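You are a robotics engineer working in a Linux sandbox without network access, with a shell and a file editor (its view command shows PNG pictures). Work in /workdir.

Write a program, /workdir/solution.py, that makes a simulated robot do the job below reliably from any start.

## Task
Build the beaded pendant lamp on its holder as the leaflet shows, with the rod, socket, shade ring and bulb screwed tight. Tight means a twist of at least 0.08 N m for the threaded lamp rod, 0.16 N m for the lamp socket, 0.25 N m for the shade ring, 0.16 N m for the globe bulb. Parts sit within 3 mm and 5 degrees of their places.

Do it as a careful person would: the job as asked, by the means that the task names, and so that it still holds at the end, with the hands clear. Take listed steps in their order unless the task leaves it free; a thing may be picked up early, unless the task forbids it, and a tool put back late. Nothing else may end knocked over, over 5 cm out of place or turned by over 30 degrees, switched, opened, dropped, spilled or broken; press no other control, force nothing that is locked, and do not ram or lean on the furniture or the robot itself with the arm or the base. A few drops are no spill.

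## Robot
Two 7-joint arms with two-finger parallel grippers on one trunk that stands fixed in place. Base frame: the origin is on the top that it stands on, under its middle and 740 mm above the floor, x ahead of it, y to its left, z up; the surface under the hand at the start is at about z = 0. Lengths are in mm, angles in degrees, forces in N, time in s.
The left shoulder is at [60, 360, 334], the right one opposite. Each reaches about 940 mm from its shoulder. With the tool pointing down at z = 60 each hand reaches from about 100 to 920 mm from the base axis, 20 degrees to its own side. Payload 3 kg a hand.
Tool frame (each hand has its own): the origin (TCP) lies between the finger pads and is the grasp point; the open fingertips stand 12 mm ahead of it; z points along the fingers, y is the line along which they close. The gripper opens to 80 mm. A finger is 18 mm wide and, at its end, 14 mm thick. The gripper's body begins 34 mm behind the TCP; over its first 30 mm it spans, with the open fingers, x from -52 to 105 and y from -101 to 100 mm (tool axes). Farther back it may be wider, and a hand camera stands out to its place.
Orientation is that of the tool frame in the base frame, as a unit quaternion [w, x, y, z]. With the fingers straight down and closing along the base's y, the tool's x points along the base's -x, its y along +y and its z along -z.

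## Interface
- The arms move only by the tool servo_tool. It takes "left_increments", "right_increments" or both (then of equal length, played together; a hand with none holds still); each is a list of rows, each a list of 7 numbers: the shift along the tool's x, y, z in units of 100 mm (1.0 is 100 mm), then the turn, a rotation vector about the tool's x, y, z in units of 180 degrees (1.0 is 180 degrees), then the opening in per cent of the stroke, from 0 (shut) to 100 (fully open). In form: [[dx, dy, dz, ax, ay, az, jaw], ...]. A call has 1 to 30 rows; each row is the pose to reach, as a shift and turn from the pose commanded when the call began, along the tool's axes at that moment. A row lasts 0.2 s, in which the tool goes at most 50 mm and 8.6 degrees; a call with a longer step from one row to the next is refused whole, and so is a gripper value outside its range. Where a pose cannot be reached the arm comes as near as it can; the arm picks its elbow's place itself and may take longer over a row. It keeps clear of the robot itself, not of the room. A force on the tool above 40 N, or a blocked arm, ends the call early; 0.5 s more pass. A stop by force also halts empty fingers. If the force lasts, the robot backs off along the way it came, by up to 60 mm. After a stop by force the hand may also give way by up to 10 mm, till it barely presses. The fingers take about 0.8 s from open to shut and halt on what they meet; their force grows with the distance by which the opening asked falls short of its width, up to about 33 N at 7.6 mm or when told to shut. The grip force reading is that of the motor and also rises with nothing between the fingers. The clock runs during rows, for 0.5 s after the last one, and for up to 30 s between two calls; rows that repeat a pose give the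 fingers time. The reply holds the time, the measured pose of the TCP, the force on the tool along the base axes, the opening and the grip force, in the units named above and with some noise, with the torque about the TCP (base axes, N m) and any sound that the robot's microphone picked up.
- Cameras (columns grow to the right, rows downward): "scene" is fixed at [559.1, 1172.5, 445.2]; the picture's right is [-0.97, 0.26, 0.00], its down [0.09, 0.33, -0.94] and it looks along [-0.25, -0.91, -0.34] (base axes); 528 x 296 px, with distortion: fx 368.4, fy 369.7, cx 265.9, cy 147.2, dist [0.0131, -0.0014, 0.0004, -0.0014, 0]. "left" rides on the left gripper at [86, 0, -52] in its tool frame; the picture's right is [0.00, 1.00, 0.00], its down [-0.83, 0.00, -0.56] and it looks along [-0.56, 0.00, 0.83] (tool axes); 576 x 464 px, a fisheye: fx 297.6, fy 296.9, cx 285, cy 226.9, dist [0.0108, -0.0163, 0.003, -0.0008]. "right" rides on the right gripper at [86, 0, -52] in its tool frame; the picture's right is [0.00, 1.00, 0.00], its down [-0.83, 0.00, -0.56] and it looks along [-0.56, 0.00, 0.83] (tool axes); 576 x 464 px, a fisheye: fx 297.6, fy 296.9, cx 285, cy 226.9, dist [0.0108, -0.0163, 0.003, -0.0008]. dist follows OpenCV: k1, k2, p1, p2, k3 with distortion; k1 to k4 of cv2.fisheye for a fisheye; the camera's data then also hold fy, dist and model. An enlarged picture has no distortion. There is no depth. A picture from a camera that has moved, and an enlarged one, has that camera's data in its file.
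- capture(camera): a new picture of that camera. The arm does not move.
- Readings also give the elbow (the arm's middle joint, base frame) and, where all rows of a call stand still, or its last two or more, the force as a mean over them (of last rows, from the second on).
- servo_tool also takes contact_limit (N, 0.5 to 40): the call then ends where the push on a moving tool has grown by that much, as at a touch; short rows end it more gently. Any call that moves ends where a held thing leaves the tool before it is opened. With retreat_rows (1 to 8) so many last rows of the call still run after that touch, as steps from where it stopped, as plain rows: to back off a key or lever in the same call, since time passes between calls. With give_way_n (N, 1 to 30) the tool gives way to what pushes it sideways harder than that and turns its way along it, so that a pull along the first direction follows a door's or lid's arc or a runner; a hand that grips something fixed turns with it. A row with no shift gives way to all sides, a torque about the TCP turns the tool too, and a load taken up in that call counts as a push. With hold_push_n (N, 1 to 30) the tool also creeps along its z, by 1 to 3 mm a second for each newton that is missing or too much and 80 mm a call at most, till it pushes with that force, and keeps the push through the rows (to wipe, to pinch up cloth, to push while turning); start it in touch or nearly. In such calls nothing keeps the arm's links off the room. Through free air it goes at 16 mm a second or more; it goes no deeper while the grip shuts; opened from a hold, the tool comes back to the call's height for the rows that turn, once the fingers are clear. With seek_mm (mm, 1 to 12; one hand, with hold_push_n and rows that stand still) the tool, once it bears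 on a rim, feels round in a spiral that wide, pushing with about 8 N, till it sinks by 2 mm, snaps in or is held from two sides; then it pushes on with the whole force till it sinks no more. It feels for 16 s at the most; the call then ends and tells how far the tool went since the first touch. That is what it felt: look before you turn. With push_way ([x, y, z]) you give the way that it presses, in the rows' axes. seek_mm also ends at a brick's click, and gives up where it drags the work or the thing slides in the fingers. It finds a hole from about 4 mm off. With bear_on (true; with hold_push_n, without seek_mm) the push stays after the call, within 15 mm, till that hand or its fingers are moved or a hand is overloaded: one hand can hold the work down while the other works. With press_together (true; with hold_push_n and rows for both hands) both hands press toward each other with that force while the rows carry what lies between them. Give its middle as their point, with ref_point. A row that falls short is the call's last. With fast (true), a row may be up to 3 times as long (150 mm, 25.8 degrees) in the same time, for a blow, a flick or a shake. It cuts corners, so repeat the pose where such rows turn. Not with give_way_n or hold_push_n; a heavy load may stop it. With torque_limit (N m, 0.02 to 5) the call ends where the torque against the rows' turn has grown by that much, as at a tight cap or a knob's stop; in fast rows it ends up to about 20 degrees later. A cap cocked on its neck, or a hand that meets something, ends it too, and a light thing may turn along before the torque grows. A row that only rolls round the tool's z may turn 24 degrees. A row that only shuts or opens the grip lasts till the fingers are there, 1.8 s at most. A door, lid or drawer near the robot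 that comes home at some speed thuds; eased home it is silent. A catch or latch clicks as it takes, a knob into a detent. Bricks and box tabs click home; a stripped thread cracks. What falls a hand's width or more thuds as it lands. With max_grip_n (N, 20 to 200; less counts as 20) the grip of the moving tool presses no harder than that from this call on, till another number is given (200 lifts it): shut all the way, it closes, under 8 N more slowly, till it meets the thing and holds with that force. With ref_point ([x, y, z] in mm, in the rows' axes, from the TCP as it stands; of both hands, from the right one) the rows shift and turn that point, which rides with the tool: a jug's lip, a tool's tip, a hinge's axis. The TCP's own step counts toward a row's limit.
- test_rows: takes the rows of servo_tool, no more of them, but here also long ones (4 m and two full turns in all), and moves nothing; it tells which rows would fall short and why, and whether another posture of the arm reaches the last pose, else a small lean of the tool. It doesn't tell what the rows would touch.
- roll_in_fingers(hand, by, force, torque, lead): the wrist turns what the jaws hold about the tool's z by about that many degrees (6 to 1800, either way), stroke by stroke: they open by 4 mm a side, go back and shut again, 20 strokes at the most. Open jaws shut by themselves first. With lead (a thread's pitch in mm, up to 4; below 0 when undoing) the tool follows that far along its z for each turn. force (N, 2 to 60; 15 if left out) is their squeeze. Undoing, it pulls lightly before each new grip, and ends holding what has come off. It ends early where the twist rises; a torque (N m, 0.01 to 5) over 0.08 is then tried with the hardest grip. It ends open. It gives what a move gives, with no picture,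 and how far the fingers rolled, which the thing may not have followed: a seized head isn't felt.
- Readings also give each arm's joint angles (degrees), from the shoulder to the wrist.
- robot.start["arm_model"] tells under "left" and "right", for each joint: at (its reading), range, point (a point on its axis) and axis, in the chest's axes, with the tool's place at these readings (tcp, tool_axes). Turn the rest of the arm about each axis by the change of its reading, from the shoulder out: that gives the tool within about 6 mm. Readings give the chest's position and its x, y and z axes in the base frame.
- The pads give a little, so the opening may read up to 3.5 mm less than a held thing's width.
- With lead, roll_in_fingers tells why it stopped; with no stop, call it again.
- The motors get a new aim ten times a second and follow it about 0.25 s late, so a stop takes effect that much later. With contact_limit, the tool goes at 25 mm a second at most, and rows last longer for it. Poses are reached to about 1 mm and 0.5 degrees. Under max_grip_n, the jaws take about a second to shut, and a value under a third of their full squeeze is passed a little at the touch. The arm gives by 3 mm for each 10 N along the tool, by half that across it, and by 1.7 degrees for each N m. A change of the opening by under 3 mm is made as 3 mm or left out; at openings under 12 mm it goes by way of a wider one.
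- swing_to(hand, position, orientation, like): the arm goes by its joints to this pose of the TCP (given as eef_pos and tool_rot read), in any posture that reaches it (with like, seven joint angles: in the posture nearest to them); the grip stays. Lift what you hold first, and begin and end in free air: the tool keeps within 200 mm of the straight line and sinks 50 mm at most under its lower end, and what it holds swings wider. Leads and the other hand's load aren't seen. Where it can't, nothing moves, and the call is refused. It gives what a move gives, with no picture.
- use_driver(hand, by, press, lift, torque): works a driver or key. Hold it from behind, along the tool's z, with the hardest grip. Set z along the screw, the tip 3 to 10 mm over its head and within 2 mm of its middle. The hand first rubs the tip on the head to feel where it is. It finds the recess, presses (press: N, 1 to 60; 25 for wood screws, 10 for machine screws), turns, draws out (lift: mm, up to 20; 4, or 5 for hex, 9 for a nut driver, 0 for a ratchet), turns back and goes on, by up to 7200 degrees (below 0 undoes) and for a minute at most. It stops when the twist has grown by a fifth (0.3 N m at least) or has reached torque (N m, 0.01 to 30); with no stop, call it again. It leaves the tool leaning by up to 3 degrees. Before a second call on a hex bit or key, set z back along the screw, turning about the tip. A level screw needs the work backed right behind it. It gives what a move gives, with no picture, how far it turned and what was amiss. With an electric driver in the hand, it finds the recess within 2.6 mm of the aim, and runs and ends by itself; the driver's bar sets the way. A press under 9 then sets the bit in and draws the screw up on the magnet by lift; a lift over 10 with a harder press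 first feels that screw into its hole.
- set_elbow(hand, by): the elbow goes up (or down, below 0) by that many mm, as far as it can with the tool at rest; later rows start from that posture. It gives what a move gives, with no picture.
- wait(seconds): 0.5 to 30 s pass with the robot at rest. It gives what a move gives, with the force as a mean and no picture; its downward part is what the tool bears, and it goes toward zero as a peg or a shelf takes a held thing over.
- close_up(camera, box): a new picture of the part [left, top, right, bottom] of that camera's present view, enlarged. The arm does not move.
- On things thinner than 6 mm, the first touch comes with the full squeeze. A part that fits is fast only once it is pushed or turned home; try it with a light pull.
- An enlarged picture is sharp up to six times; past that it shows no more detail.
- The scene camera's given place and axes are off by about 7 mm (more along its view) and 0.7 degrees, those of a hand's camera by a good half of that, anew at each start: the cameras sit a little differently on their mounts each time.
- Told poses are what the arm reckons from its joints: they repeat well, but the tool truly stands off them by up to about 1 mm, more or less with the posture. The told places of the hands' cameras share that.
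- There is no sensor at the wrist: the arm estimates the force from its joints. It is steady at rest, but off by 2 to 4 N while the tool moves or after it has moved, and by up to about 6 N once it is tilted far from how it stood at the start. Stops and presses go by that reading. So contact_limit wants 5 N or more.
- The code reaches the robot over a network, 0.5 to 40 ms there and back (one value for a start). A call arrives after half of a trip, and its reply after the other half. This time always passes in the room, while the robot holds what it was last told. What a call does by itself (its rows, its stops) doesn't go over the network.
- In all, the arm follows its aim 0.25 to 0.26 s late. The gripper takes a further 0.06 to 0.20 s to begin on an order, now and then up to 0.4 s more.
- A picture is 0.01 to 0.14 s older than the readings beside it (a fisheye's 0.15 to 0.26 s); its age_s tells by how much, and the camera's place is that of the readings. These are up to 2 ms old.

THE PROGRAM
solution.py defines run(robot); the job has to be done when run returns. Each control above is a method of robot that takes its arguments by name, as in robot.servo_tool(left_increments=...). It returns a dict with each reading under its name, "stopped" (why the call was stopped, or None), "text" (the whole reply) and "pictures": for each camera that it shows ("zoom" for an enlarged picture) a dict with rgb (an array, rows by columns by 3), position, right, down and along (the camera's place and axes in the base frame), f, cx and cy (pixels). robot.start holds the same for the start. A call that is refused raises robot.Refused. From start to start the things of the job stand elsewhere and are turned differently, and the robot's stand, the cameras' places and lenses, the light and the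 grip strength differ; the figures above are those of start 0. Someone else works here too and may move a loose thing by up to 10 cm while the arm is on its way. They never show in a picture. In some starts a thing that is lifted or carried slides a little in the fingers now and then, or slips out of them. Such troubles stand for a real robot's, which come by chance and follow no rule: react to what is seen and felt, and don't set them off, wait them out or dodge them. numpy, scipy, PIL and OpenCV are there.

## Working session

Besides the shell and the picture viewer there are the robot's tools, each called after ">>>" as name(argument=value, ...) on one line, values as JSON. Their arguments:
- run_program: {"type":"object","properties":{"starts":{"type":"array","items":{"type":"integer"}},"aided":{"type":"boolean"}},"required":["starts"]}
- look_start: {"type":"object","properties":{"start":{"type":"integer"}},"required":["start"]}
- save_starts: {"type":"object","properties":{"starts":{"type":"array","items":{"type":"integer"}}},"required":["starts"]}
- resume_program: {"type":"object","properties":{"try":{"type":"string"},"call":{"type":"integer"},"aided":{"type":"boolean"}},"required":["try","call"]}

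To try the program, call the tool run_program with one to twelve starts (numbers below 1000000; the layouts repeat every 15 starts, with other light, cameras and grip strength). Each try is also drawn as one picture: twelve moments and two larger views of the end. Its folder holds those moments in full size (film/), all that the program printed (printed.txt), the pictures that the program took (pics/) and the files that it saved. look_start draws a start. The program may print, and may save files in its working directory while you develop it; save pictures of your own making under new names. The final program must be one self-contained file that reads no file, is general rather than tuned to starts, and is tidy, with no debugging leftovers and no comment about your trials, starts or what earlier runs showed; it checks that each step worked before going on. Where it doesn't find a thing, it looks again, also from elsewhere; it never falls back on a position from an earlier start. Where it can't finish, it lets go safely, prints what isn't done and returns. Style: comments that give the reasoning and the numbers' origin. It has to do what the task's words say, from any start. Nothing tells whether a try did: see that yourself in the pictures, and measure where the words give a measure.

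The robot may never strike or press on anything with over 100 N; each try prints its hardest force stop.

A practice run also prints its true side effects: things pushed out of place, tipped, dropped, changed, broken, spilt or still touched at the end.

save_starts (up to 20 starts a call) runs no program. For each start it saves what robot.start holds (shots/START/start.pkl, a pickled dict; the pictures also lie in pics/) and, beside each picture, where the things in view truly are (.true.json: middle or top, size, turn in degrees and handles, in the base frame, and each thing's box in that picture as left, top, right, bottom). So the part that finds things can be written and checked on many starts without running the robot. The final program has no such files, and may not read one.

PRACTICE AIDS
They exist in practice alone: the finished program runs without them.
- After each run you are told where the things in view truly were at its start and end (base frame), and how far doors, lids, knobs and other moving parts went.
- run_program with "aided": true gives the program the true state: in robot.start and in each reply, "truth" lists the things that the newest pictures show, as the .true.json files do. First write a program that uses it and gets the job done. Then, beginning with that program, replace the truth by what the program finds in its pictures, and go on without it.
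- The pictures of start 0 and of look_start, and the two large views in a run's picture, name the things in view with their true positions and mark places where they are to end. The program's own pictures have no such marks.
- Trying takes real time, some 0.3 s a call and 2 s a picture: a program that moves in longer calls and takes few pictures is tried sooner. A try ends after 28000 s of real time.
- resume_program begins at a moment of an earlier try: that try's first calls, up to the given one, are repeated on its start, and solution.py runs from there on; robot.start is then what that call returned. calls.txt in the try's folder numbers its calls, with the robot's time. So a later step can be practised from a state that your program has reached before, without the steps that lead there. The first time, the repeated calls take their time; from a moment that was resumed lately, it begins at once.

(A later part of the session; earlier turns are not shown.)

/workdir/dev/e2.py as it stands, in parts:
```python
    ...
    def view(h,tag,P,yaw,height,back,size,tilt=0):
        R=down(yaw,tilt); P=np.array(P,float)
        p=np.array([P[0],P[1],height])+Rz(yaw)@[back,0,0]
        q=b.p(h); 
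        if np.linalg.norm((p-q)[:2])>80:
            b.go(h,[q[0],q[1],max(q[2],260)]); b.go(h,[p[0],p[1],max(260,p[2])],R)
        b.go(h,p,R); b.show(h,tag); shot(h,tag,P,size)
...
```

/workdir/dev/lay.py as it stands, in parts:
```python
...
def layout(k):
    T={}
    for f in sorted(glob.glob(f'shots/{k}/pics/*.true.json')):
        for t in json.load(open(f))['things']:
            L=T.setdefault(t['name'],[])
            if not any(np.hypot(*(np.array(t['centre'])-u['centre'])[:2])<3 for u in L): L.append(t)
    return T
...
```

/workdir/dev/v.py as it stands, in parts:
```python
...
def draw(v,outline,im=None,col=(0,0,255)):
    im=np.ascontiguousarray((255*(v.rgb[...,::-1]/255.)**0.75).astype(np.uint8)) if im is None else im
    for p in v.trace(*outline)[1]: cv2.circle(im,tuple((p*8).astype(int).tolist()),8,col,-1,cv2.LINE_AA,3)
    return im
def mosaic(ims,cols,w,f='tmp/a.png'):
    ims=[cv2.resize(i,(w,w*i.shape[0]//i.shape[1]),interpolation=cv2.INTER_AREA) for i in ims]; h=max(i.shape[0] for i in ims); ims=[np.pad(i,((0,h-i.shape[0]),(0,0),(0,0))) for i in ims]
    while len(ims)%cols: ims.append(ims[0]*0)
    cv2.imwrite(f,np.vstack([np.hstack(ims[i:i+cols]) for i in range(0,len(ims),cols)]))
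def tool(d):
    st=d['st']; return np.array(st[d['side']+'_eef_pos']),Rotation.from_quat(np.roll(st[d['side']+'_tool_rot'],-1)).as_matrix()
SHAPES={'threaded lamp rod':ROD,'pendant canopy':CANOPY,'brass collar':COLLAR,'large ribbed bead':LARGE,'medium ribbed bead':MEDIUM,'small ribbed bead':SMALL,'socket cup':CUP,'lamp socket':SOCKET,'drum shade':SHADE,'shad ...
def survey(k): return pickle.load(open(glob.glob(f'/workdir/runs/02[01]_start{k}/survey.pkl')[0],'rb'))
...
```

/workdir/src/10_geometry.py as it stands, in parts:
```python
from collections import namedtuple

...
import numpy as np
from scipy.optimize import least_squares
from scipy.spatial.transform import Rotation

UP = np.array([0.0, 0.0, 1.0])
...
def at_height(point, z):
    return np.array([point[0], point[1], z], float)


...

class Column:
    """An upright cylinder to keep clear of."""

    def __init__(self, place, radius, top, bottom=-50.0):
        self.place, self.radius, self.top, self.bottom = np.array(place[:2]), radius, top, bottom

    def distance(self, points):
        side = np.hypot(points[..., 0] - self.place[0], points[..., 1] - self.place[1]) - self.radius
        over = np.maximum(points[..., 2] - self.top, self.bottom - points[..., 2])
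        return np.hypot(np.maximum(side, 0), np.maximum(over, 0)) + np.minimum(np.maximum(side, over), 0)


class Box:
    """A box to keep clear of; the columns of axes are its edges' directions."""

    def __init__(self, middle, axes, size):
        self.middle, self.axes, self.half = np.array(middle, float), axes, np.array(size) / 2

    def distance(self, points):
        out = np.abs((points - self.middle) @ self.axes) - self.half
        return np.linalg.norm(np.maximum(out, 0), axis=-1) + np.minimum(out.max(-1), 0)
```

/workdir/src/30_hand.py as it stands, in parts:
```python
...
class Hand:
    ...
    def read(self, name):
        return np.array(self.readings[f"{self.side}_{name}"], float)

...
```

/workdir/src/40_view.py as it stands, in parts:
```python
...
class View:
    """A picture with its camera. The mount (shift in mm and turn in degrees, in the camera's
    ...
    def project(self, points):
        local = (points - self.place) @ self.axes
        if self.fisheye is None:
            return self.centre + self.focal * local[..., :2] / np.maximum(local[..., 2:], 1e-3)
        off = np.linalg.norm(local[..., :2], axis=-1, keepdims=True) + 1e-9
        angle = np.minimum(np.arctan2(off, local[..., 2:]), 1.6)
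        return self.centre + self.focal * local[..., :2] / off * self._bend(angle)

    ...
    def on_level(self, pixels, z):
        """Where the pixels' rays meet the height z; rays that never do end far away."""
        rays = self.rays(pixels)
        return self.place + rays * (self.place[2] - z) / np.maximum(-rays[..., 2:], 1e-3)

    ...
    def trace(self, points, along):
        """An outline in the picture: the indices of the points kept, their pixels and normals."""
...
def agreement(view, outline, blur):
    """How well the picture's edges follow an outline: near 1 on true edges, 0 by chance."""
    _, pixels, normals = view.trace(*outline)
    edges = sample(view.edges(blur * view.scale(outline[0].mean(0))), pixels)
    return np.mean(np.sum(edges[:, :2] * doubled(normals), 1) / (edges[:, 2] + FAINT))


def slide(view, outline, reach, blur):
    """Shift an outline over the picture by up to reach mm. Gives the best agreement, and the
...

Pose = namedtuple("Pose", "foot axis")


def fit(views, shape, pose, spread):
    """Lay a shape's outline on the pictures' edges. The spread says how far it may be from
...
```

```bash
cd /workdir && cat dev/v.py dev/t6.py dev/t1.py dev/e10.py dev/e21.py dev/e16.py dev/lay.py
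```

```text
import pickle,glob,sys,time
exec(''.join(open(f).read() for f in sorted(glob.glob('/workdir/src/[1234]*.py'))))
np.set_printoptions(precision=2,suppress=True,linewidth=200)
def draw(v,outline,im=None,col=(0,0,255)):
    im=np.ascontiguousarray((255*(v.rgb[...,::-1]/255.)**0.75).astype(np.uint8)) if im is None else im
    for p in v.trace(*outline)[1]: cv2.circle(im,tuple((p*8).astype(int).tolist()),8,col,-1,cv2.LINE_AA,3)
    return im
def mosaic(ims,cols,w,f='tmp/a.png'):
    ims=[cv2.resize(i,(w,w*i.shape[0]//i.shape[1]),interpolation=cv2.INTER_AREA) for i in ims]; h=max(i.shape[0] for i in ims); ims=[np.pad(i,((0,h-i.shape[0]),(0,0),(0,0))) for i in ims]
    while len(ims)%cols: ims.append(ims[0]*0)
    cv2.imwrite(f,np.vstack([np.hstack(ims[i:i+cols]) for i in range(0,len(ims),cols)]))
def tool(d):
    st=d['st']; return np.array(st[d['side']+'_eef_pos']),Rotation.from_quat(np.roll(st[d['side']+'_tool_rot'],-1)).as_matrix()
SHAPES={'threaded lamp rod':ROD,'pendant canopy':CANOPY,'brass collar':COLLAR,'large ribbed bead':LARGE,'medium ribbed bead':MEDIUM,'small ribbed bead':SMALL,'socket cup':CUP,'lamp socket':SOCKET,'drum shade':SHADE,'shade ring':RING,'globe bulb':BULB}
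def survey(k): return pickle.load(open(glob.glob(f'/workdir/runs/02[01]_start{k}/survey.pkl')[0],'rb'))
_S={}
def robot_balls(k,st):
    if k not in _S: S=pickle.load(open(f'/workdir/shots/{k%15}/start.pkl','rb')); _S[k]=[Linkage(S,s) for s in('left','right')]
    out=[TRUNK]
    for a,s in zip(_S[k],('left','right')):
        c,r=a.balls(np.array(st[s+'_joint angles']),finger_balls(st[s+'_gripper_width'])); out.append(np.c_[c[0],r])
    return np.concatenate(out)
exec(open('dev/v.py').read())
ims=[]
for k in range(15):
    D=survey(k)[:int(sys.argv[1])]; top={}; looks=[]; t0=time.time()
    for d in D:
        v=View(d['full'],np.zeros(6),robot_balls(k,d['st'])); 
        if d['side'] not in top: top[d['side']]=top_colour(v)
        looks.append((v,materials(v,top[d['side']])))
        if k in(0,7): ims.append(np.uint8(255*looks[-1][1]*cv2.resize(np.float32(v._free),tuple(v.size))[...,None])) if v._free is not None else 0
    T={t['name']:t for d in D for t in d['truth']}; lf=T['leaflet']; foot=np.array(lf['centre'])+turn(UP,lf['yaw']+90)@[-96.5,0,0]
    a=best_place(looks,wooden(80,80,18),np.arange(0,90,2)); b=best_place(looks,wooden(65,25,26),np.arange(0,180,3)); c=best_place(looks,LEAFLET_MARKS,np.arange(-180,180,2))
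    ro,bu=(np.array(T[n]['centre']) for n in('threaded lamp rod','globe bulb'))
    print(k,'holder %.2f'%a[0],a[1][:2],a[2],'block %.2f'%b[0],(b[1]-bu-24*unit((ro-bu)*[1,1,0]))[:2],b[2],'leaf %.2f'%c[0],(c[1]-foot)[:2],c[2]-lf['yaw']-90,round(time.time()-t0,1))
mosaic(ims,4,450)
exec(open('dev/v.py').read())
D=pickle.load(open('tmp/data28.pkl','rb')); ims=[]; M=dict(zip(('left','right'),np.load('tmp/mount28.npy')))
TIP=Lathe([(0,0),(5,0),(5,19),(4,20),(0,20)]); TIP.rims=TIP.rims[1:]
tag=sys.argv[1]
for d in D:
    if d['tag']!=tag: continue
    v=View(d['zoom'],M[d['side']]); S=SHAPES.get(d['name']); P=d['P']; T,A=tool(d); sp=(8,8,1) if tag in('held','side') else (8,1,0.1)
    if tag=='target':
        S,z=(BUSH,0) if 'rod' in d['name'] else (TIP,196) if P[2]<230 else (SHAPES['lamp socket'],204); pose=Pose(at_height(P,z),UP)
    elif tag=='cal': S=BUSH; pose=Pose(at_height(P,0),UP); sp=(8,0.1,0.1)
    else: pose=Pose(P-UP*S.height/2,UP)
    t0=time.time()
    o=S.outline(pose,v.place); s,ray=slide(v,o,6,0.8); m=o[0].mean(0); sh=v.place+ray*(np.linalg.norm(m-v.place) if tag in('held','side') else (m-v.place)[2]/ray[2])-m
    p=fit([v],S,Pose(pose.foot+sh,UP),sp); o=S.outline(p,v.place)
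    print(d['name'],d['side'],len(o[0]),round(s,2),A.T@(p.foot-T) if tag in('held',) else p.foot,A.T@(p.foot-pose.foot),p.axis,round(agreement(v,o,0.35),2),round(time.time()-t0,2))
    ims.append(draw(v,o))
mosaic(ims[-12:],4,450)

np.set_printoptions(precision=1, suppress=True, linewidth=200)
rng=np.random.default_rng(0)
def show(h,tag):
    st=h.readings
    extra=[l for l in st['text'].split('\n') if not l.startswith(('left','right','chest','clock','stop'))]
    print(tag,st['clock'],h.place,'F',h.read('wrist_force'),'Tz',h.read('torque')[2],'w',h.width,h.read('finger_force'),'q7',h.joints[6],(st['stopped'] or '')[:80],extra or '')
def setup(robot):
    st=dict(robot.start); L,R=Hand(robot,st,'left',rng),Hand(robot,st,'right',rng); L.other,R.other=R,L
    return L,R
YAWS=np.arange(-180,180,10.)
def over(h,P,rise,solids,pitch=0,off=np.zeros(3),sweep=0,travel=[]):
    Rs=pointing_down(YAWS,pitch); Ps=np.array(P,float)-Rs@off
    A=h.space(solids,h.other.stem()).approaches(Ps,Rs,rise,h.joints,rng,sweep)
    h.other.make_room([h.joints,A[0].above,A[0].there],solids+travel)
    for a in A[:40:4]:
        try: h.travel(a.above,solids+travel); h.settle(a.place+rise*UP,a.axes)
        except Trouble as e: print(e,a.above,h.joints); continue
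        if h.reaches(a.place): return a
        print('no reach',a.there,h.joints)
def near(h,name,P):
    c=h.robot.capture(camera=h.side)['truth']+h.robot.capture(camera='scene')['truth']; return min([t for t in c if t['name']==name],key=lambda t:apart(t['centre'],P))
def tell(h,name,P): t=near(h,name,P); print('   true',t['centre'],t['foot_top_z'],'tilt',t['tilt'],'yaw',t['yaw'])
B=np.array([270.,14.3,0])
_A=turn(UP,-3)@turn([0,1,0],27); LEAF=Box(np.array([564,159,0])+turn(UP,-3)@[-96.5,0,0]+_A@[85,0,148],_A,[170,420,297]); BOARD=Box([270,14,0],np.eye(3),[160,160,40])
import pickle
def station(h,xy,z,solids,pitch=20):
    yaws=np.arange(-180,180,10.); Rs=pointing_down(yaws,pitch); Ps=np.array([*xy,z],float)-Rs@[86,0,-52]
    keep=np.abs(np.sin(np.radians(yaws)))<0.4
    A=h.space(solids,h.other.stem()).approaches(Ps[keep],Rs[keep],0,h.joints,rng)
    h.other.make_room([h.joints,A[0].above],solids); h.travel(A[0].above,solids); h.order('wait',seconds=0.5)
def zoomat(h,v,P,half):
    uv=v.project(np.array(P,float)); r=max(39,half*v.focal[0]/np.linalg.norm(P-v.place)); uv=np.clip(uv,r,v.size-r)
    return h.robot.close_up(camera=h.side,box=[int(x) for x in (*(uv-r),*(uv+r))])['pictures']['zoom']
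def lookat(h,cam,target,solids,half=None):
    """any roll about the view direction"""
    cam=np.array(cam,float); d=unit(np.array(target,float)-cam)
    A0=turn_onto(np.array([-0.56,0,0.83])/np.hypot(.56,.83),d); Rs=turn(d,np.arange(0,360,10.))@A0; Ps=cam-Rs@[86,0,-52]
    A=h.space(solids).approaches(Ps,Rs,0,h.joints,rng)
    if not A: print('none',cam); return None
    try: h.travel(A[0].above,solids)
    except Trouble as e: print(e,cam); return None
    h.order('wait',seconds=0.5); pic=h.robot.capture(camera=h.side)['pictures'][h.side]; v=View(pic,np.zeros(6))
    return dict(side=h.side,full=pic,zoom=zoomat(h,v,np.array(target,float),half),st={k:x for k,x in h.readings.items() if k not in('pictures','truth')})
import pickle
def station(h,xy,z,solids,pitch=20):
    yaws=np.arange(-180,180,10.); Rs=pointing_down(yaws,pitch); Ps=np.array([*xy,z],float)-Rs@[86,0,-52]
    keep=np.abs(np.sin(np.radians(yaws)))<0.4
    A=h.space(solids,h.other.stem()).approaches(Ps[keep],Rs[keep],0,h.joints,rng)
    h.other.make_room([h.joints,A[0].above],solids); h.travel(A[0].above,solids); h.order('wait',seconds=0.5)
def zoomat(h,v,P,half):
    uv=v.project(np.array(P,float)); r=max(39,half*v.focal[0]/np.linalg.norm(P-v.place)); uv=np.clip(uv,r,v.size-r)
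    return h.robot.close_up(camera=h.side,box=[int(x) for x in (*(uv-r),*(uv+r))])['pictures']['zoom']
def run(robot):
    L,R=setup(robot); SLAB=Box([400,0,0],np.eye(3),[3000,3000,2*280]); out=[]; seen=[]
    for h in (L,R): h.move(at_height(h.place,max(390,h.place[2])),opening=80)
    for xy in ((330,280),(330,-280),(150,-110),(150,130),(520,450)):
        h=L if xy[1]>0 else R
        station(h,xy,500,[SLAB]); c=robot.capture(camera=h.side); pic=c['pictures'][h.side]; v=View(pic,np.zeros(6))
        d=dict(side=h.side,full=pic,truth=c['truth'],st={k:x for k,x in h.readings.items() if k not in('pictures','truth')},zooms=[])
        for t in c['truth']:
            P=np.array(t['centre'])
            if t['name']!='leaflet' and v.shows(v.project(P),20) and apart(P,xy)<400 and not any(apart(P,s)<3 for s in seen):
                seen.append(P); d['zooms'].append((t,zoomat(h,v,P+rng.normal(0,3,3),100)))
        out.append(d)
    pickle.dump(out,open('survey.pkl','wb')); print(len(seen),[ (t['name'],t['centre'][:2]) for d in out for t,_ in d['zooms'] if t['name'] in('lamp socket','shade ring')])
import json,glob,numpy as np
def layout(k):
    T={}
    for f in sorted(glob.glob(f'shots/{k}/pics/*.true.json')):
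        for t in json.load(open(f))['things']:
            L=T.setdefault(t['name'],[])
            if not any(np.hypot(*(np.array(t['centre'])-u['centre'])[:2])<3 for u in L): L.append(t)
    return T
if __name__=='__main__':
  for k in range(15):
    T=layout(k)
    print(k,' '.join(f"{n.split()[0][:3]+n.split()[-1][:3]}"+''.join(f"({t['centre'][0]:.0f},{t['centre'][1]:.0f})" for t in T[n]) for n in sorted(T)), T.get('leaflet',[{}])[0].get('yaw'))
```

```bash
cd /workdir && cat dev/e20.py; python dev/lay.py 2>&1 | head -60
```

```text
def run(robot):
    L,R=setup(robot); out=[]
    def rec(h,tag,name,P,half):
        h.order('wait',seconds=0.5); c=robot.capture(camera=h.side); pic=c['pictures'][h.side]; v=View(pic,np.zeros(6))
        r=min(half*v.focal[0]/np.linalg.norm(P-v.place),200)
        out.append(dict(tag=tag,name=name,side=h.side,full=pic,zoom=zoomat(h,v,np.array(P,float),r*np.linalg.norm(P-v.place)/v.focal[0]),truth=c['truth'],P=np.array(P),st={k:x for k,x in h.readings.items() if k not in('pictures','truth')}))
    def side(h,name,P,half,solids):
        o=h.other; s=1 if o is L else -1
        for d in ((0,280*s,0),(100,280*s,0),(0,350*s,0),(150,200*s,0)):
            r=lookat(o,P+d,P,solids,half)
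            if r: r.update(tag='side',name=name,P=P); out.append(r); return
    LAMP=Column(B,8,216); BULB=Column((400,-372),26,82); SHADE=Column((485,-155),70,40); ROD=Column((400,-314),8,208)
    SLAB=Box([400,0,0],np.eye(3),[3000,3000,2*60])
    def pick(h,name,P,zg,w,hgt,extra,off=np.zeros(3),pitch=0,rise=70,z0=0):
        h.load=NO_BALLS; h.move(opening=w+16)
        for k in range(4):
            a=over(h,[P[0],P[1],zg],rise,[LEAF,BOARD]+extra,pitch,off); G=a.place
            t=near(h,name,P)
            if apart(t['centre'],P)>1.5: print('MOVED',t); P=t['centre']; continue
            rec(h,'last',name,np.array([P[0],P[1],z0+hgt/2]),max(hgt,w,2*off[1])*0.6+15)
            h.move(G+[0,0,10]); h.move(G,step=5,contact_limit=8); h.move(opening=0,dwell=2)
            try: h.move(G+[0,0,rise],step=15); return
            except Trouble: h.move(opening=w+16); t=near(h,name,P); print('LOST',t); P=t['centre']; rec(h,'lost',name,np.array(P),60); assert t['tilt']<9
    def bring(h,name,zg,w,hgt,top,off=np.zeros(3),sweep=0,pitch=0):
        a=over(h,B+[0,0,top+zg],25,[LEAF,BOARD],pitch,off,sweep=sweep,travel=[LAMP]); G=h.aim.copy()
        cam=h.aim+h.aim_axes@[86,0,-52]; sh=(B-cam)*[1,1,0]; h.move(G+sh)
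        rec(h,'target',name,B+[0,0,top-5],35); C=h.aim+h.aim_axes@off+[0,0,hgt/2-zg]
        rec(h,'held',name,C,max(hgt,w,2*off[1])*0.6+8)
        side(h,name,C,max(hgt,w,2*off[1],120*(name=='pendant canopy'))*0.6+8,[LEAF,SLAB,LAMP]+[Column(C,75,C[2]+30,C[2]-hgt/2)])
        h.other.make_room([h.joints,a.above,a.there],[LEAF,SLAB,LAMP]); h.settle(G,a.axes); return a
    def thread(h,name,P,zg,w,hgt,low,seat,load=NO_BALLS,extra=[],rise=70,pitch=0):
        pick(h,name,P,zg,w,hgt,extra+[LAMP],rise=rise,pitch=pitch)
        h.load=np.array([[0,0,zg-hgt/2,max(w,hgt)/2]]) if not len(load) else load
        bring(h,name,zg,w,hgt,216,pitch=pitch)
        h.move(B+[0,0,216+zg+3])
        if h.move(B+[0,0,low],step=4,contact_limit=8): show(h,'stuck'); h.move(hold_push_n=8,seek_mm=5)
        h.move(opening=w+14,dwell=3); h.load=NO_BALLS
        h.move(B+[0,0,260]); rec(h,'after',name,B+[0,0,seat+hgt/2],max(w,hgt)*.6+15)
    def screw(h,name,torque,lead,zc,half):
        h.move(opening=h.width+10,dwell=3); tell(h,name,B)
        for i in range(5):
            st=h.order('roll_in_fingers',hand=h.side,by=1800,force=20,torque=torque,lead=lead); show(h,'roll')
            if st: assert 'twist' in st; break
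        h.take_stock(); h.opening=h.width; h.load=NO_BALLS; tell(h,name,B)
        R.move(R.place+60*UP); rec(h,'after',name,B+[0,0,zc],half)
    for h in (L,R): h.move(at_height(h.place,max(390,h.place[2])),opening=80)
    for h in (L,R):
        for yaw in (0,60,120,180,240,300):
            A=pointing_down(np.array([yaw-5.,yaw,yaw+5])); Ps=B+[0,0,150]-A@[-20,0,0]
            a=h.space([LEAF,SLAB,ROD],h.other.stem()).approaches(Ps,A,0,h.joints,rng)
            if a and a[0].cost<45: h.other.make_room([h.joints,a[0].above],[LEAF,SLAB,ROD]); h.travel(a[0].above,[LEAF,SLAB,ROD]); rec(h,'cal','holder',B+[0,0,18],125)
    pick(R,'threaded lamp rod',(400,-314),195,14,194,[BULB],z0=14,rise=50)
    R.load=np.array([[0,0,z,9.] for z in range(20,180,20)]); LAMP=BOARD
    bring(R,'threaded lamp rod',181,10,194,43,sweep=80)
    R.move(B+[0,0,220]); rec(R,'foot','threaded lamp rod',B+[0,0,38],30); R.move(B+[0,0,208],step=2,contact_limit=6); show(R,'touch'); R.load=NO_BALLS
    screw(R,'threaded lamp rod',0.14,1.0,119,110)
    LAMP=Column(B,8,216)
    thread(L,'pendant canopy',(461,463),41.5,27,40,190,18,np.array([[35*np.cos(a),35*np.sin(a),27,27] for a in np.arange(0,6.2,.78)]))
    ex=[Column(B,62,40),Column(B,27,200)]
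    thread(L,'brass collar',(280,111),13.5,24,12,190,58,extra=ex)
    thread(L,'large ribbed bead',(317,320),21,51,42,190,70,extra=ex)
    thread(L,'brass collar',(365,99),13.5,24,12,190,112,extra=ex+[Column((369,45),12,12)])
    thread(L,'medium ribbed bead',(179,451),17.5,42,35,190,124,extra=ex,rise=45,pitch=-10)
    thread(L,'brass collar',(369,45),13.5,24,12,190,159,extra=ex)
    thread(L,'small ribbed bead',(400,319),14,34,28,188,171,extra=ex)
    pickle.dump(out,open('data.pkl','wb'))
    thread(R,'socket cup',(168,-124),15.5,47,14,215,199,extra=ex,pitch=-15)
    pick(R,'lamp socket',(347,-213),40,37,48,ex+[BULB,SHADE,LAMP]); R.load=np.array([[0,0,20,30.]])
    bring(R,'lamp socket',40,37,48,216,sweep=85)
    R.move(B+[0,0,216+40+3]); R.move(B+[0,0,238],step=2,contact_limit=6); show(R,'touch')
    screw(R,'lamp socket',0.3,1.0,228,45); pickle.dump(out,open('data.pkl','wb'))
    LAMP=Column(B,25,252); off=np.array([0,68.5,0])
    pick(R,'drum shade',(485,-155),31,10,40,ex+[BULB,LAMP],off=off)
    R.load=np.array([[50*np.cos(a),68.5+50*np.sin(a),11,27] for a in np.arange(0,6.2,.52)])
    a=bring(R,'drum shade',31,10,40,252,off)
    R.move(a.place+[0,0,3]); R.move(a.place+[0,0,-45],step=3,contact_limit=6); show(R,'touch')
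    R.move(opening=22,dwell=3); R.load=NO_BALLS; R.move(R.place+60*UP); rec(R,'after','drum shade',B+[0,0,239],95)
    LAMP=Column(B,72,262)
    pick(R,'shade ring',(230,-287),13.5,52,13,ex+[BULB,LAMP]); R.load=np.array([[0,0,7,28.]])
    bring(R,'shade ring',13.5,52,13,252,sweep=85)
    R.move(B+[0,0,252+13.5+3]); R.move(B+[0,0,230],step=2,contact_limit=6); show(R,'touch')
    screw(R,'shade ring',0.4,2,229,45); pickle.dump(out,open('data.pkl','wb'))
    pick(R,'globe bulb',(400,-372),58,48,76,ex+[LAMP],z0=6); R.load=np.array([[0,0,0,26.],[0,0,38,18]])
    bring(R,'globe bulb',52,48,76,252,sweep=85)
    R.move(B+[0,0,252+52+3]); R.move(B+[0,0,270],step=2,contact_limit=6); show(R,'touch')
    screw(R,'globe bulb',0.3,3.6,270,60); pickle.dump(out,open('data.pkl','wb'))
    side(R,'lamp',B+[0,0,160],170,[LEAF,SLAB,LAMP]); pickle.dump(out,open('data.pkl','wb'))
0 bracol(211,384)(374,446)(368,314) drusha(185,1) globul(20,-122) larbea(474,384) lealea(471,152) medbea(546,576) pencan(624,490) smabea(346,549) soccup(89,144) thrrod(61,-81) -136.0
1 bracol(212,157)(220,243)(296,186) drusha(441,-190) globul(400,-372) lamsoc(325,-138) larbea(356,319) lealea(567,124) medbea(211,497) pencan(388,480) sharin(290,-330) smabea(220,385) soccup(251,-178) thrrod(400,-314) -89.0
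2 bracol(147,89)(264,168)(216,107) drusha(390,-215) globul(400,-372) lamsoc(374,-95) larbea(198,276) lealea(584,148) medbea(234,468) pencan(379,464) sharin(201,-320) smabea(369,314) soccup(271,-172) thrrod(400,-314) -89.0
3 bracol(308,220)(260,323)(299,302) drusha(171,-19) globul(20,-122) larbea(409,556) lealea(450,168) medbea(524,612) pencan(612,450) smabea(335,484) soccup(77,116) thrrod(61,-81) -136.0
4 bracol(128,122)(182,105)(352,196) drusha(398,-195) globul(400,-372) lamsoc(185,-190) larbea(218,306) lealea(559,133) medbea(144,473) pencan(444,448) sharin(276,-357) smabea(273,430) soccup(272,-114) thrrod(400,-314) -98.0
5 bracol(235,108)(285,157)(233,168) drusha(398,-201) globul(400,-372) lamsoc(169,-163) larbea(283,342) lealea(535,141) pencan(393,479) sharin(237,-363) smabea(278,432) soccup(162,-40) thrrod(400,-314) -80.0
6 bracol(274,145)(299,248)(370,31) drusha(422,-198) globul(400,-372) lamsoc(138,-246) larbea(212,287) lealea(536,133) medbea(148,461) pencan(447,471) sharin(196,-372) smabea(303,306) soccup(283,-159) thrrod(400,-314) -85.0
7 bracol(374,110)(201,218)(292,176) drusha(495,-150) globul(400,-372) lamsoc(352,-185) larbea(190,285) lealea(584,212) medbea(360,348) pencan(403,477) sharin(191,-234) smabea(244,397) soccup(234,-152) thrrod(400,-314) -89.0
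8 bracol(328,110)(169,217)(274,162) drusha(470,-167) globul(400,-372) lamsoc(169,-139) larbea(195,322) lealea(538,141) medbea(200,427) pencan(442,457) sharin(199,-375) smabea(286,354) soccup(240,-156) thrrod(400,-314) -92.0
9 bracol(178,47)(368,218)(227,153) drusha(394,-215) globul(400,-372) lamsoc(195,-253) larbea(243,312) lealea(550,158) medbea(251,483) pencan(419,460) sharin(269,-360) smabea(360,309) soccup(143,-83) thrrod(400,-314) -93.0
10 bracol(382,125)(209,250)(272,208) drusha(471,-159) globul(400,-372) lamsoc(264,-225) larbea(218,329) lealea(570,149) medbea(264,463) pencan(416,483) sharin(274,-317) smabea(378,303) soccup(207,-105) thrrod(400,-314) -89.0
11 bracol(196,55)(281,102)(340,78) drusha(466,-287) globul(400,-472) larbea(187,126) lealea(545,50) medbea(265,361) pencan(433,344) sharin(326,-313) smabea(201,309) thrrod(400,-414) -92.0
12 bracol(282,119)(237,263)(341,137) drusha(444,-183) globul(400,-372) lamsoc(164,-218) larbea(364,314) lealea(532,144) medbea(286,511) pencan(466,463) sharin(290,-301) smabea(314,406) soccup(308,-144) thrrod(400,-314) -94.0
13 bracol(369,45)(280,111)(365,99) drusha(485,-155) globul(400,-372) lamsoc(347,-213) larbea(317,320) lealea(564,159) medbea(179,451) pencan(461,463) sharin(230,-287) smabea(400,319) soccup(168,-124) thrrod(400,-314) -93.0
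14 bracol(129,93)(176,255)(241,124) drusha(464,-178) globul(400,-372) lamsoc(326,-216) larbea(282,322) lealea(542,132) pencan(410,456) sharin(313,-286) smabea(288,434) soccup(245,-157) thrrod(400,-314) -95.0
```

View /workdir/start0/pics/000_scene.png

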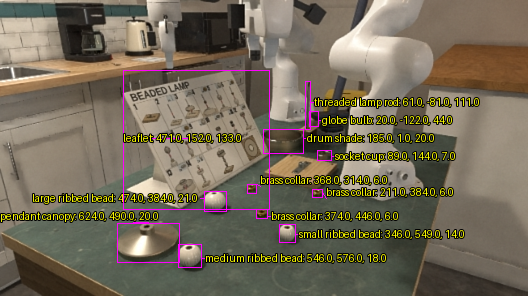

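```bash
cd /workdir && cat > dev/m13.py <<'EOF'
exec(open('dev/v.py').read())
ims=[]
for k in map(int,sys.argv[1:]):
    for d in survey(k): ims.append(np.ascontiguousarray((255*(d['full']['rgb'][...,::-1]/255.)**0.8).astype(np.uint8)))
mosaic(ims,5,400)
EOF
python dev/m13.py 0 13 5 11
```

```text
(no output)
```

View /workdir/tmp/a.png

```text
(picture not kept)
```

```bash
cd /workdir && df -h . | tail -1 && du -sh runs && ls runs/027_start28 runs/027_start28/pics | head -40 && head -c 900 runs/027_start28/calls.txt && python - <<'EOF'
import sys; sys.path.insert(0,'dev')
from lay import *
for k in range(15):
    T=layout(k); print(k,[(n[:6],T[n][0]['centre'],T[n][0].get('tilt'),T[n][0].get('foot_top_z')) for n in ('threaded lamp rod','globe bulb')])
EOF
```

```text
/dev/vda        252G  2.7G   79G   4% /
1.1G	runs
runs/027_start28:
calls.txt
data.pkl
film
film.png
pics
printed.txt
solution.py

runs/027_start28/pics:
000_left.json
000_left.png
000_right.json
000_right.png
000_scene.json
000_scene.png
008_right.json
008_right.png
009_scene.json
009_scene.png
011_right.json
011_right.png
012_zoom.json
012_zoom.png
024_right.json
024_right.png
025_zoom.json
025_zoom.png
027_right.json
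027_right.png
028_zoom.json
028_zoom.png
033_left.json
033_left.png
034_zoom.json
034_zoom.png
041_right.json
041_right.png
042_zoom.json
042_zoom.png
1 0.9 s servo_tool
2 1.6 s servo_tool
3 2.9 s servo_tool
4 5.2 s swing_to
5 5.9 s servo_tool
6 5.9 s test_rows
7 5.9 s capture
8 5.9 s capture
9 7.0 s wait
10 7.0 s capture
11 7.0 s close_up
12 7.9 s servo_tool
13 8.8 s servo_tool
14 10.3 s servo_tool
15 11.6 s servo_tool
16 14.1 s swing_to
17 14.8 s servo_tool
18 14.8 s test_rows
19 16.4 s servo_tool
20 17.4 s wait
21 17.4 s capture
22 17.4 s close_up
23 18.4 s wait
24 18.4 s capture
25 18.4 s close_up
26 21.4 s swing_to
27 24.1 s swing_to
28 25.1 s wait
29 25.1 s capture
30 25.1 s close_up
31 26.7 s servo_tool
32 27.4 s servo_tool
33 28.1 s servo_tool
34 29.0 s servo_tool
35 30.0 s wait
36 30.0 s capture
37 30.0 s close_up
38 31.9 s servo_tool
39 33.5 s servo_tool
40 33.5 s capture
41 33.5 s capture
42 92.9 s roll_in_fingers
43 161.7 s roll_in_fingers
44 183.6 s roll_in_fingers
45 183.6 s capture
46 183.6 s capture
47 184.7 s servo_too0 [('thread', [61.0, -81.0, 111.0], 0, [14.0, 208.0]), ('globe ', [20.0, -122.0, 44.0], 0, [6.0, 82.0])]
1 [('thread', [400.0, -314.0, 111.0], 0, [14.0, 208.0]), ('globe ', [400.0, -372.0, 44.0], 0, [6.0, 82.0])]
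2 [('thread', [400.0, -314.0, 111.0], 0, [14.0, 208.0]), ('globe ', [400.0, -372.0, 44.0], 0, [6.0, 82.0])]
3 [('thread', [61.0, -81.0, 111.0], 0, [14.0, 208.0]), ('globe ', [20.0, -122.0, 44.0], 0, [6.0, 82.0])]
4 [('thread', [400.0, -314.0, 111.0], 0, [14.0, 208.0]), ('globe ', [400.0, -372.0, 44.0], 0, [6.0, 82.0])]
5 [('thread', [400.0, -314.0, 111.0], 0, [14.0, 208.0]), ('globe ', [400.0, -372.0, 44.0], 0, [6.0, 82.0])]
6 [('thread', [400.0, -314.0, 111.0], 0, [14.0, 208.0]), ('globe ', [400.0, -372.0, 44.0], 0, [6.0, 82.0])]
7 [('thread', [400.0, -314.0, 111.0], 0, [14.0, 208.0]), ('globe ', [400.0, -372.0, 44.0], 0, [6.0, 82.0])]
8 [('thread', [400.0, -314.0, 111.0], 0, [14.0, 208.0]), ('globe ', [400.0, -372.0, 44.0], 0, [6.0, 82.0])]
9 [('thread', [400.0, -314.0, 111.0], 0, [14.0, 208.0]), ('globe ', [400.0, -372.0, 44.0], 0, [6.0, 82.0])]
10 [('thread', [400.0, -314.0, 111.0], 0, [14.0, 208.0]), ('globe ', [400.0, -372.0, 44.0], 0, [6.0, 82.0])]
11 [('thread', [400.0, -414.0, 111.0], 0, [14.0, 208.0]), ('globe ', [400.0, -472.0, 44.0], 0, [6.0, 82.0])]
12 [('thread', [400.0, -314.0, 111.0], 0, [14.0, 208.0]), ('globe ', [400.0, -372.0, 44.0], 0, [6.0, 82.0])]
13 [('thread', [400.0, -314.0, 111.0], 0, [14.0, 208.0]), ('globe ', [400.0, -372.0, 44.0], 0, [6.0, 82.0])]
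14 [('thread', [400.0, -314.0, 111.0], 0, [14.0, 208.0]), ('globe ', [400.0, -372.0, 44.0], 0, [6.0, 82.0])]
```

```bash
cd /workdir && python dev/t1.py held; python dev/t1.py after; python dev/t1.py last; cat $(ls runs/027_start28/pics/*zoom*.json | head -1)
```

```text
threaded lamp rod right 307 0.46 [ -1.8    1.22 183.25] [-2.62  1.81  1.95] [ 0.01 -0.01  1.  ] 0.51 0.07
brass collar left 329 0.67 [ 0.76  1.03 12.81] [ 0.87  0.82 -0.79] [ 0. -0.  1.] 0.77 0.09
large ribbed bead left 213 0.72 [ 0.56  0.7  20.59] [ 0.97 -0.02 -0.71] [0.01 0.01 1.  ] 0.72 0.06
brass collar left 329 0.65 [ 0.25  0.34 13.18] [ 1.09  0.61 -0.62] [0. 0. 1.] 0.79 0.08
medium ribbed bead left 255 0.68 [ 1.85 -0.61 16.4 ] [-0.62 -0.42 -0.73] [ 0.   -0.01  1.  ] 0.81 0.07
brass collar left 331 0.66 [ 0.67 -0.46 13.77] [ 0.66 -0.62  0.57] [-0.  0.  1.] 0.8 0.08
small ribbed bead left 269 0.68 [-0.07  0.79 12.93] [ 0.01  0.49 -1.37] [0.01 0.01 1.  ] 0.73 0.07
pendant canopy left 389 0.41 [-0.52 -0.71 40.89] [-0.72 -0.51 -0.41] [ 0. -0.  1.] 0.55 0.07
socket cup right 375 0.6 [ 3.81  0.66 14.83] [ 0.11  1.01 -0.13] [-0.   -0.01  1.  ] 0.66 0.07
lamp socket right 449 0.74 [-0.76  0.88 39.  ] [-0.44  0.81 -0.7 ] [-0. -0.  1.] 0.74 0.09
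drum shade right 331 0.65 [ 1.57 67.92 31.7 ] [ 1.62 -0.49  1.19] [-0.02 -0.    1.  ] 0.69 0.03
shade ring right 344 0.63 [ 0.06  0.75 13.1 ] [-0.1  0.2 -0.1] [ 0.01 -0.    1.  ] 0.68 0.06
globe bulb right 270 0.69 [-0.68  1.62 52.75] [0.07 1.47 0.5 ] [-0.01 -0.03  1.  ] 0.78 0.05
threaded lamp rod right 324 0.6 [271.07  16.31  21.71] [-1.6   1.62  0.29] [ 0. -0.  1.] 0.48 0.04
brass collar left 367 0.47 [268.31  19.66  57.56] [5.62 0.23 0.45] [0. 0. 1.] 0.47 0.07
large ribbed bead left 217 0.34 [267.26  20.    69.62] [ 6.29 -0.61  0.39] [0. 0. 1.] 0.24 0.06
brass collar left 363 0.38 [272.28  21.08 111.33] [ 7.15 -0.2   0.67] [-0.  0.  1.] 0.44 0.07
medium ribbed bead left 282 0.27 [278.53  13.84 123.91] [ 7.51 -3.88 -1.25] [-0. -0.  1.] 0.13 0.06
brass collar left 359 0.31 [277.16  19.03 158.85] [ 7.87 -3.42  0.15] [-0.  0.  1.] 0.23 0.07
small ribbed bead left 307 0.11 [269.15   5.73 170.86] [-6.99 -5.03  0.18] [0. 0. 1.] 0.07 0.08
pendant canopy left 458 0.39 [269.7   16.85  18.01] [-0.31 -2.55 -0.01] [ 0. -0.  1.] 0.46 0.07
socket cup right 487 0.61 [270.17  16.43  57.19] [-0.66  1.94  1.01] [-0. -0.  1.] 0.67 0.07
lamp socket right 528 0.77 [269.69  15.85 204.46] [-1.5   0.51 -0.43] [ 0. -0.  1.] 0.8 0.07
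drum shade right 341 0.69 [269.82  14.84 218.96] [-0.5   0.27  0.04] [-0. -0.  1.] 0.68 0.03
shade ring right 346 0.53 [268.97  15.67 223.15] [ 0.95  1.42 -0.65] [-0. -0.  1.] 0.49 0.06
globe bulb right 250 0.73 [269.66  15.33 230.9 ] [-1.05  0.28  0.85] [0. 0. 1.] 0.61 0.06
threaded lamp rod right 324 0.61 [ 399.21 -315.38   12.09] [-1.23 -0.99  1.92] [-0.  0.  1.] 0.63 0.04
brass collar left 360 0.77 [280.35 111.39   0.01] [ 0.39  0.35 -0.01] [ 0. -0.  1.] 0.85 0.07
large ribbed bead left 235 0.88 [316.69 320.19   0.44] [-0.11 -0.34 -0.44] [-0. -0.  1.] 0.79 0.07
brass collar left 360 0.79 [365.    99.13   0.31] [ 0.09 -0.1  -0.31] [ 0. -0.  1.] 0.89 0.07
medium ribbed bead left 295 0.74 [178.79 450.8    0.76] [-0.42  0.02 -0.7 ] [ 0. -0.  1.] 0.76 0.06
brass collar left 360 0.8 [368.56  45.46   0.43] [-0.44 -0.46 -0.43] [-0. -0.  1.] 0.87 0.07
small ribbed bead left 305 0.96 [401.16 320.17  -0.02] [-0.94  1.35  0.02] [-0.  0.  1.] 0.94 0.08
pendant canopy left 456 0.56 [461.03 463.01  -0.02] [0.02 0.02 0.02] [0. 0. 1.] 0.59 0.08
socket cup right 481 0.73 [ 167.71 -122.22    0.17] [-1.54 -0.92  0.24] [ 0. -0.  1.] 0.76 0.08
lamp socket right 534 0.8 [ 346.51 -211.9     0.12] [ 0.49  1.1  -0.12] [ 0. -0.  1.] 0.84 0.08
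drum shade right 345 0.71 [ 483.92 -154.71    0.39] [ 0.64  0.91 -0.39] [-0. -0.  1.] 0.75 0.03
shade ring right 350 0.91 [ 229.23 -285.33    0.94] [ 0.5  -1.78 -0.93] [0. 0. 1.] 0.78 0.07
globe bulb right 240 0.73 [ 398.81 -370.68    6.44] [ 1.78 -0.07 -0.69] [-0.  0.  1.] 0.66 0.06
{"position": [313.8, -298.1, 297.8], "right": [0.1751, 0.9845, 0.0007], "down": [0.8138, -0.1452, 0.5627], "along": [0.5541, -0.0979, -0.8267], "f": 290.2, "cx": 291.2, "cy": 364.2, "age_s": 0.18}
```

```bash
cd /workdir && python - <<'EOF'
import re
p='src/10_geometry.py'; s=open(p).read()
a=s.index('class Column:'); b=s.index('class Box:')
s=s[:a]+'''Pose = namedtuple("Pose", "foot axis")      # of a turned part: the middle of its lower end, and its axis


class Cylinder:
    """A cylinder to keep clear of."""

    def __init__(self, pose, radius, height):
        self.pose, self.radius, self.height = pose, radius, height

    def distance(self, points):
        points = points - self.pose.foot
        along = points @ self.pose.axis
        side = np.sqrt(np.maximum(np.einsum("...i,...i", points, points) - along ** 2, 0)) - self.radius
        over = np.maximum(along - self.height, -along)
        return np.hypot(np.maximum(side, 0), np.maximum(over, 0)) + np.minimum(np.maximum(side, over), 0)


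'''+s[b:]
s=s.replace("from collections import namedtuple","from collections import Counter, namedtuple").replace("from scipy.optimize import least_squares\n","from scipy import ndimage\n")
open(p,'w').write(s)

p='src/40_view.py'; s=open(p).read()
s=s.replace('Pose = namedtuple("Pose", "foot axis")\n\n\n','')
s+='''

def shifted(view, shape, pose, reach, spread):
    """Slide a shape's outline to where it fits the picture best: (agreement, pose). The picture
    gives a ray; the place on it is the likeliest by the spread."""
    outline = shape.outline(pose, view.place)
    score, ray = slide(view, outline, reach, min(0.5 + reach / 20, 1.3))
    start, firm = view.place - outline[0].mean(0), np.array(spread, float)[[0, 0, 1]] ** -2
    return score, Pose(pose.foot + start - ray * (firm * start @ ray) / (firm * ray @ ray), pose.axis)


def sight(view, shape, pose, reach, spread):
    """Find a shape within reach mm of a pose: (agreement, pose)."""
    pose = fit([view], shape, shifted(view, shape, pose, reach, spread)[1], spread)
    return agreement(view, shape.outline(pose, view.place), 0.35), pose
'''
open(p,'w').write(s)
EOF
cat > dev/t7.py <<'EOF'
exec(open('dev/v.py').read())
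KINDS=[CANOPY,COLLAR,LARGE,MEDIUM,SMALL,CUP,SOCKET,SHADE,RING,BULB]
rng=np.random.default_rng(0); bad=[]
for k in map(int,sys.argv[1:]):
    for d in survey(k):
        for t,z in d['zooms']:
            S=SHAPES[t['name']]
            if S is ROD: print(k,'rod tilt',t['tilt']); continue
            v=View(z,np.zeros(6)); px=v.project(np.array(t['centre'])+rng.normal(0,4,3)); res=[]
            for P in KINDS:
                if not 0.4<P.radius/S.radius<2.2: continue
                m=v.on_level(px,P.stands+P.height/2)
                a,p=sight(v,P,Pose(at_height(m,P.stands),UP),20,(8,4,0.1)); n=len(v.trace(*P.outline(p,v.place))[0])
                res.append((round((a-0.35)*n),round(a,2),P.name))
            res.sort(reverse=True)
            if res[0][2]!=S.name or res[0][1]<0.5 or res[0][0]<1.5*res[1][0]: print(k,S.name,res[:3],'' if res[0][2]==S.name else 'WRONG'); bad.append(z['rgb'][...,::-1])
mosaic(bad[:24],6,300)
EOF
(python dev/t7.py 0 1 2 3 4 5 6 7 > tmp/o1.txt &  python dev/t7.py 8 9 10 11 12 13 14 > tmp/o2.txt; wait); cat tmp/o1.txt tmp/o2.txt
```

```text
0 rod tilt 0
0 shade ring [(-17, np.float64(0.28), 'collar'), (-25, np.float64(0.16), 'bulb'), (-29, np.float64(0.23), 'small bead')] WRONG
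1 large bead [(92, np.float64(0.88), 'large bead'), (69, np.float64(0.64), 'medium bead'), (63, np.float64(0.61), 'small bead')] 
1 rod tilt 0
2 medium bead [(71, np.float64(0.7), 'medium bead'), (48, np.float64(0.56), 'small bead'), (35, np.float64(0.44), 'socket cup')] 
2 small bead [(122, np.float64(0.85), 'small bead'), (84, np.float64(0.72), 'medium bead'), (77, np.float64(0.61), 'collar')] 
2 rod tilt 0
3 socket cup [(144, np.float64(0.73), 'socket cup'), (104, np.float64(0.66), 'shade ring'), (15, np.float64(0.42), 'small bead')] 
3 rod tilt 0
4 large bead [(63, np.float64(0.76), 'large bead'), (48, np.float64(0.56), 'medium bead'), (34, np.float64(0.49), 'small bead')] 
4 rod tilt 0
5 rod tilt 0
6 small bead [(113, np.float64(0.81), 'small bead'), (84, np.float64(0.69), 'medium bead'), (64, np.float64(0.57), 'collar')] 
6 rod tilt 0
7 medium bead [(101, np.float64(0.81), 'medium bead'), (89, np.float64(0.71), 'small bead'), (56, np.float64(0.71), 'large bead')] 
7 rod tilt 0
8 rod tilt 0
9 large bead [(63, np.float64(0.79), 'large bead'), (47, np.float64(0.57), 'medium bead'), (40, np.float64(0.51), 'small bead')] 
9 small bead [(117, np.float64(0.84), 'small bead'), (94, np.float64(0.74), 'medium bead'), (73, np.float64(0.61), 'collar')] 
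9 rod tilt 0
10 large bead [(62, np.float64(0.75), 'large bead'), (44, np.float64(0.54), 'medium bead'), (30, np.float64(0.47), 'small bead')] 
10 small bead [(124, np.float64(0.85), 'small bead'), (92, np.float64(0.74), 'medium bead'), (77, np.float64(0.61), 'collar')] 
10 rod tilt 0
11 medium bead [(53, np.float64(0.6), 'medium bead'), (40, np.float64(0.45), 'socket cup'), (38, np.float64(0.51), 'small bead')] 
11 rod tilt 0
12 large bead [(97, np.float64(0.89), 'large bead'), (72, np.float64(0.66), 'medium bead'), (63, np.float64(0.61), 'small bead')] 
12 rod tilt 0
13 large bead [(97, np.float64(0.88), 'large bead'), (73, np.float64(0.65), 'medium bead'), (62, np.float64(0.6), 'small bead')] 
13 small bead [(137, np.float64(0.9), 'small bead'), (104, np.float64(0.81), 'medium bead'), (84, np.float64(0.63), 'collar')] 
13 rod tilt 0
14 large bead [(78, np.float64(0.85), 'large bead'), (61, np.float64(0.62), 'medium bead'), (53, np.float64(0.57), 'small bead')] 
14 rod tilt 0
```

```bash
cd /workdir && cat > dev/m14.py <<'EOF'
exec(open('dev/v.py').read())
D=pickle.load(open('tmp/data28.pkl','rb')); ims=[]; M=dict(zip(('left','right'),np.load('tmp/mount28.npy')))
for d in D:
    if d['name']!='threaded lamp rod': continue
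    v=View(d['zoom'],M[d['side']]); T,A=tool(d); print(d['tag'],T,d['P'],v.place)
    foot={'last':np.array([400,-314,14.]),'after':np.array([270,15,22.])}.get(d['tag'],T-181*UP if d['tag']!='side' else d['P']-97*UP)
    a,p=sight(v,ROD,Pose(foot,UP),5,(3,2,1)); print(a,p)
    ims+= [draw(v,(np.zeros((1,3)),UP[None])),draw(v,ROD.outline(p,v.place))]
mosaic(ims[::2]+ims[1::2],len(ims)//2,400)
EOF
python dev/m14.py
```

```text
last [ 399.9 -314.5  244.6] [ 400. -314.  111.] [ 389.1  -225.22  306.89]
0.5851385175248512 Pose(foot=array([ 399.31, -315.54,   12.2 ]), axis=array([-0.,  0.,  1.]))
target [355.1  29.2 249.3] [270.   14.3  38. ] [266.51  18.36 311.84]
0.0 Pose(foot=array([350.44,  22.86,  67.03]), axis=array([0., 0., 1.]))
held [355.1  29.2 249.3] [354.69  29.23 165.  ] [266.51  18.36 311.84]
0.5116830258783386 Pose(foot=array([356.78,  31.48,  66.5 ]), axis=array([ 0.  , -0.01,  1.  ]))
side [385.1 218.1 194.1] [354.69  29.23 165.  ] [353.05 305.1  167.41]
0.3778227467615083 Pose(foot=array([355.66,  24.79,  69.1 ]), axis=array([ 0.  , -0.01,  1.  ]))
foot [269.1  14.2 220.3] [270.   14.3  38. ] [180.72   3.33 282.45]
0.2109878454231198 Pose(foot=array([267.05,  17.25,  38.52]), axis=array([ 0.  , -0.02,  1.  ]))
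after [269.7  14.6 262.4] [270.   14.3 119. ] [182.69  -6.   324.52]
0.5332972042553933 Pose(foot=array([271.99,  16.77,  17.65]), axis=array([ 0., -0.,  1.]))
```

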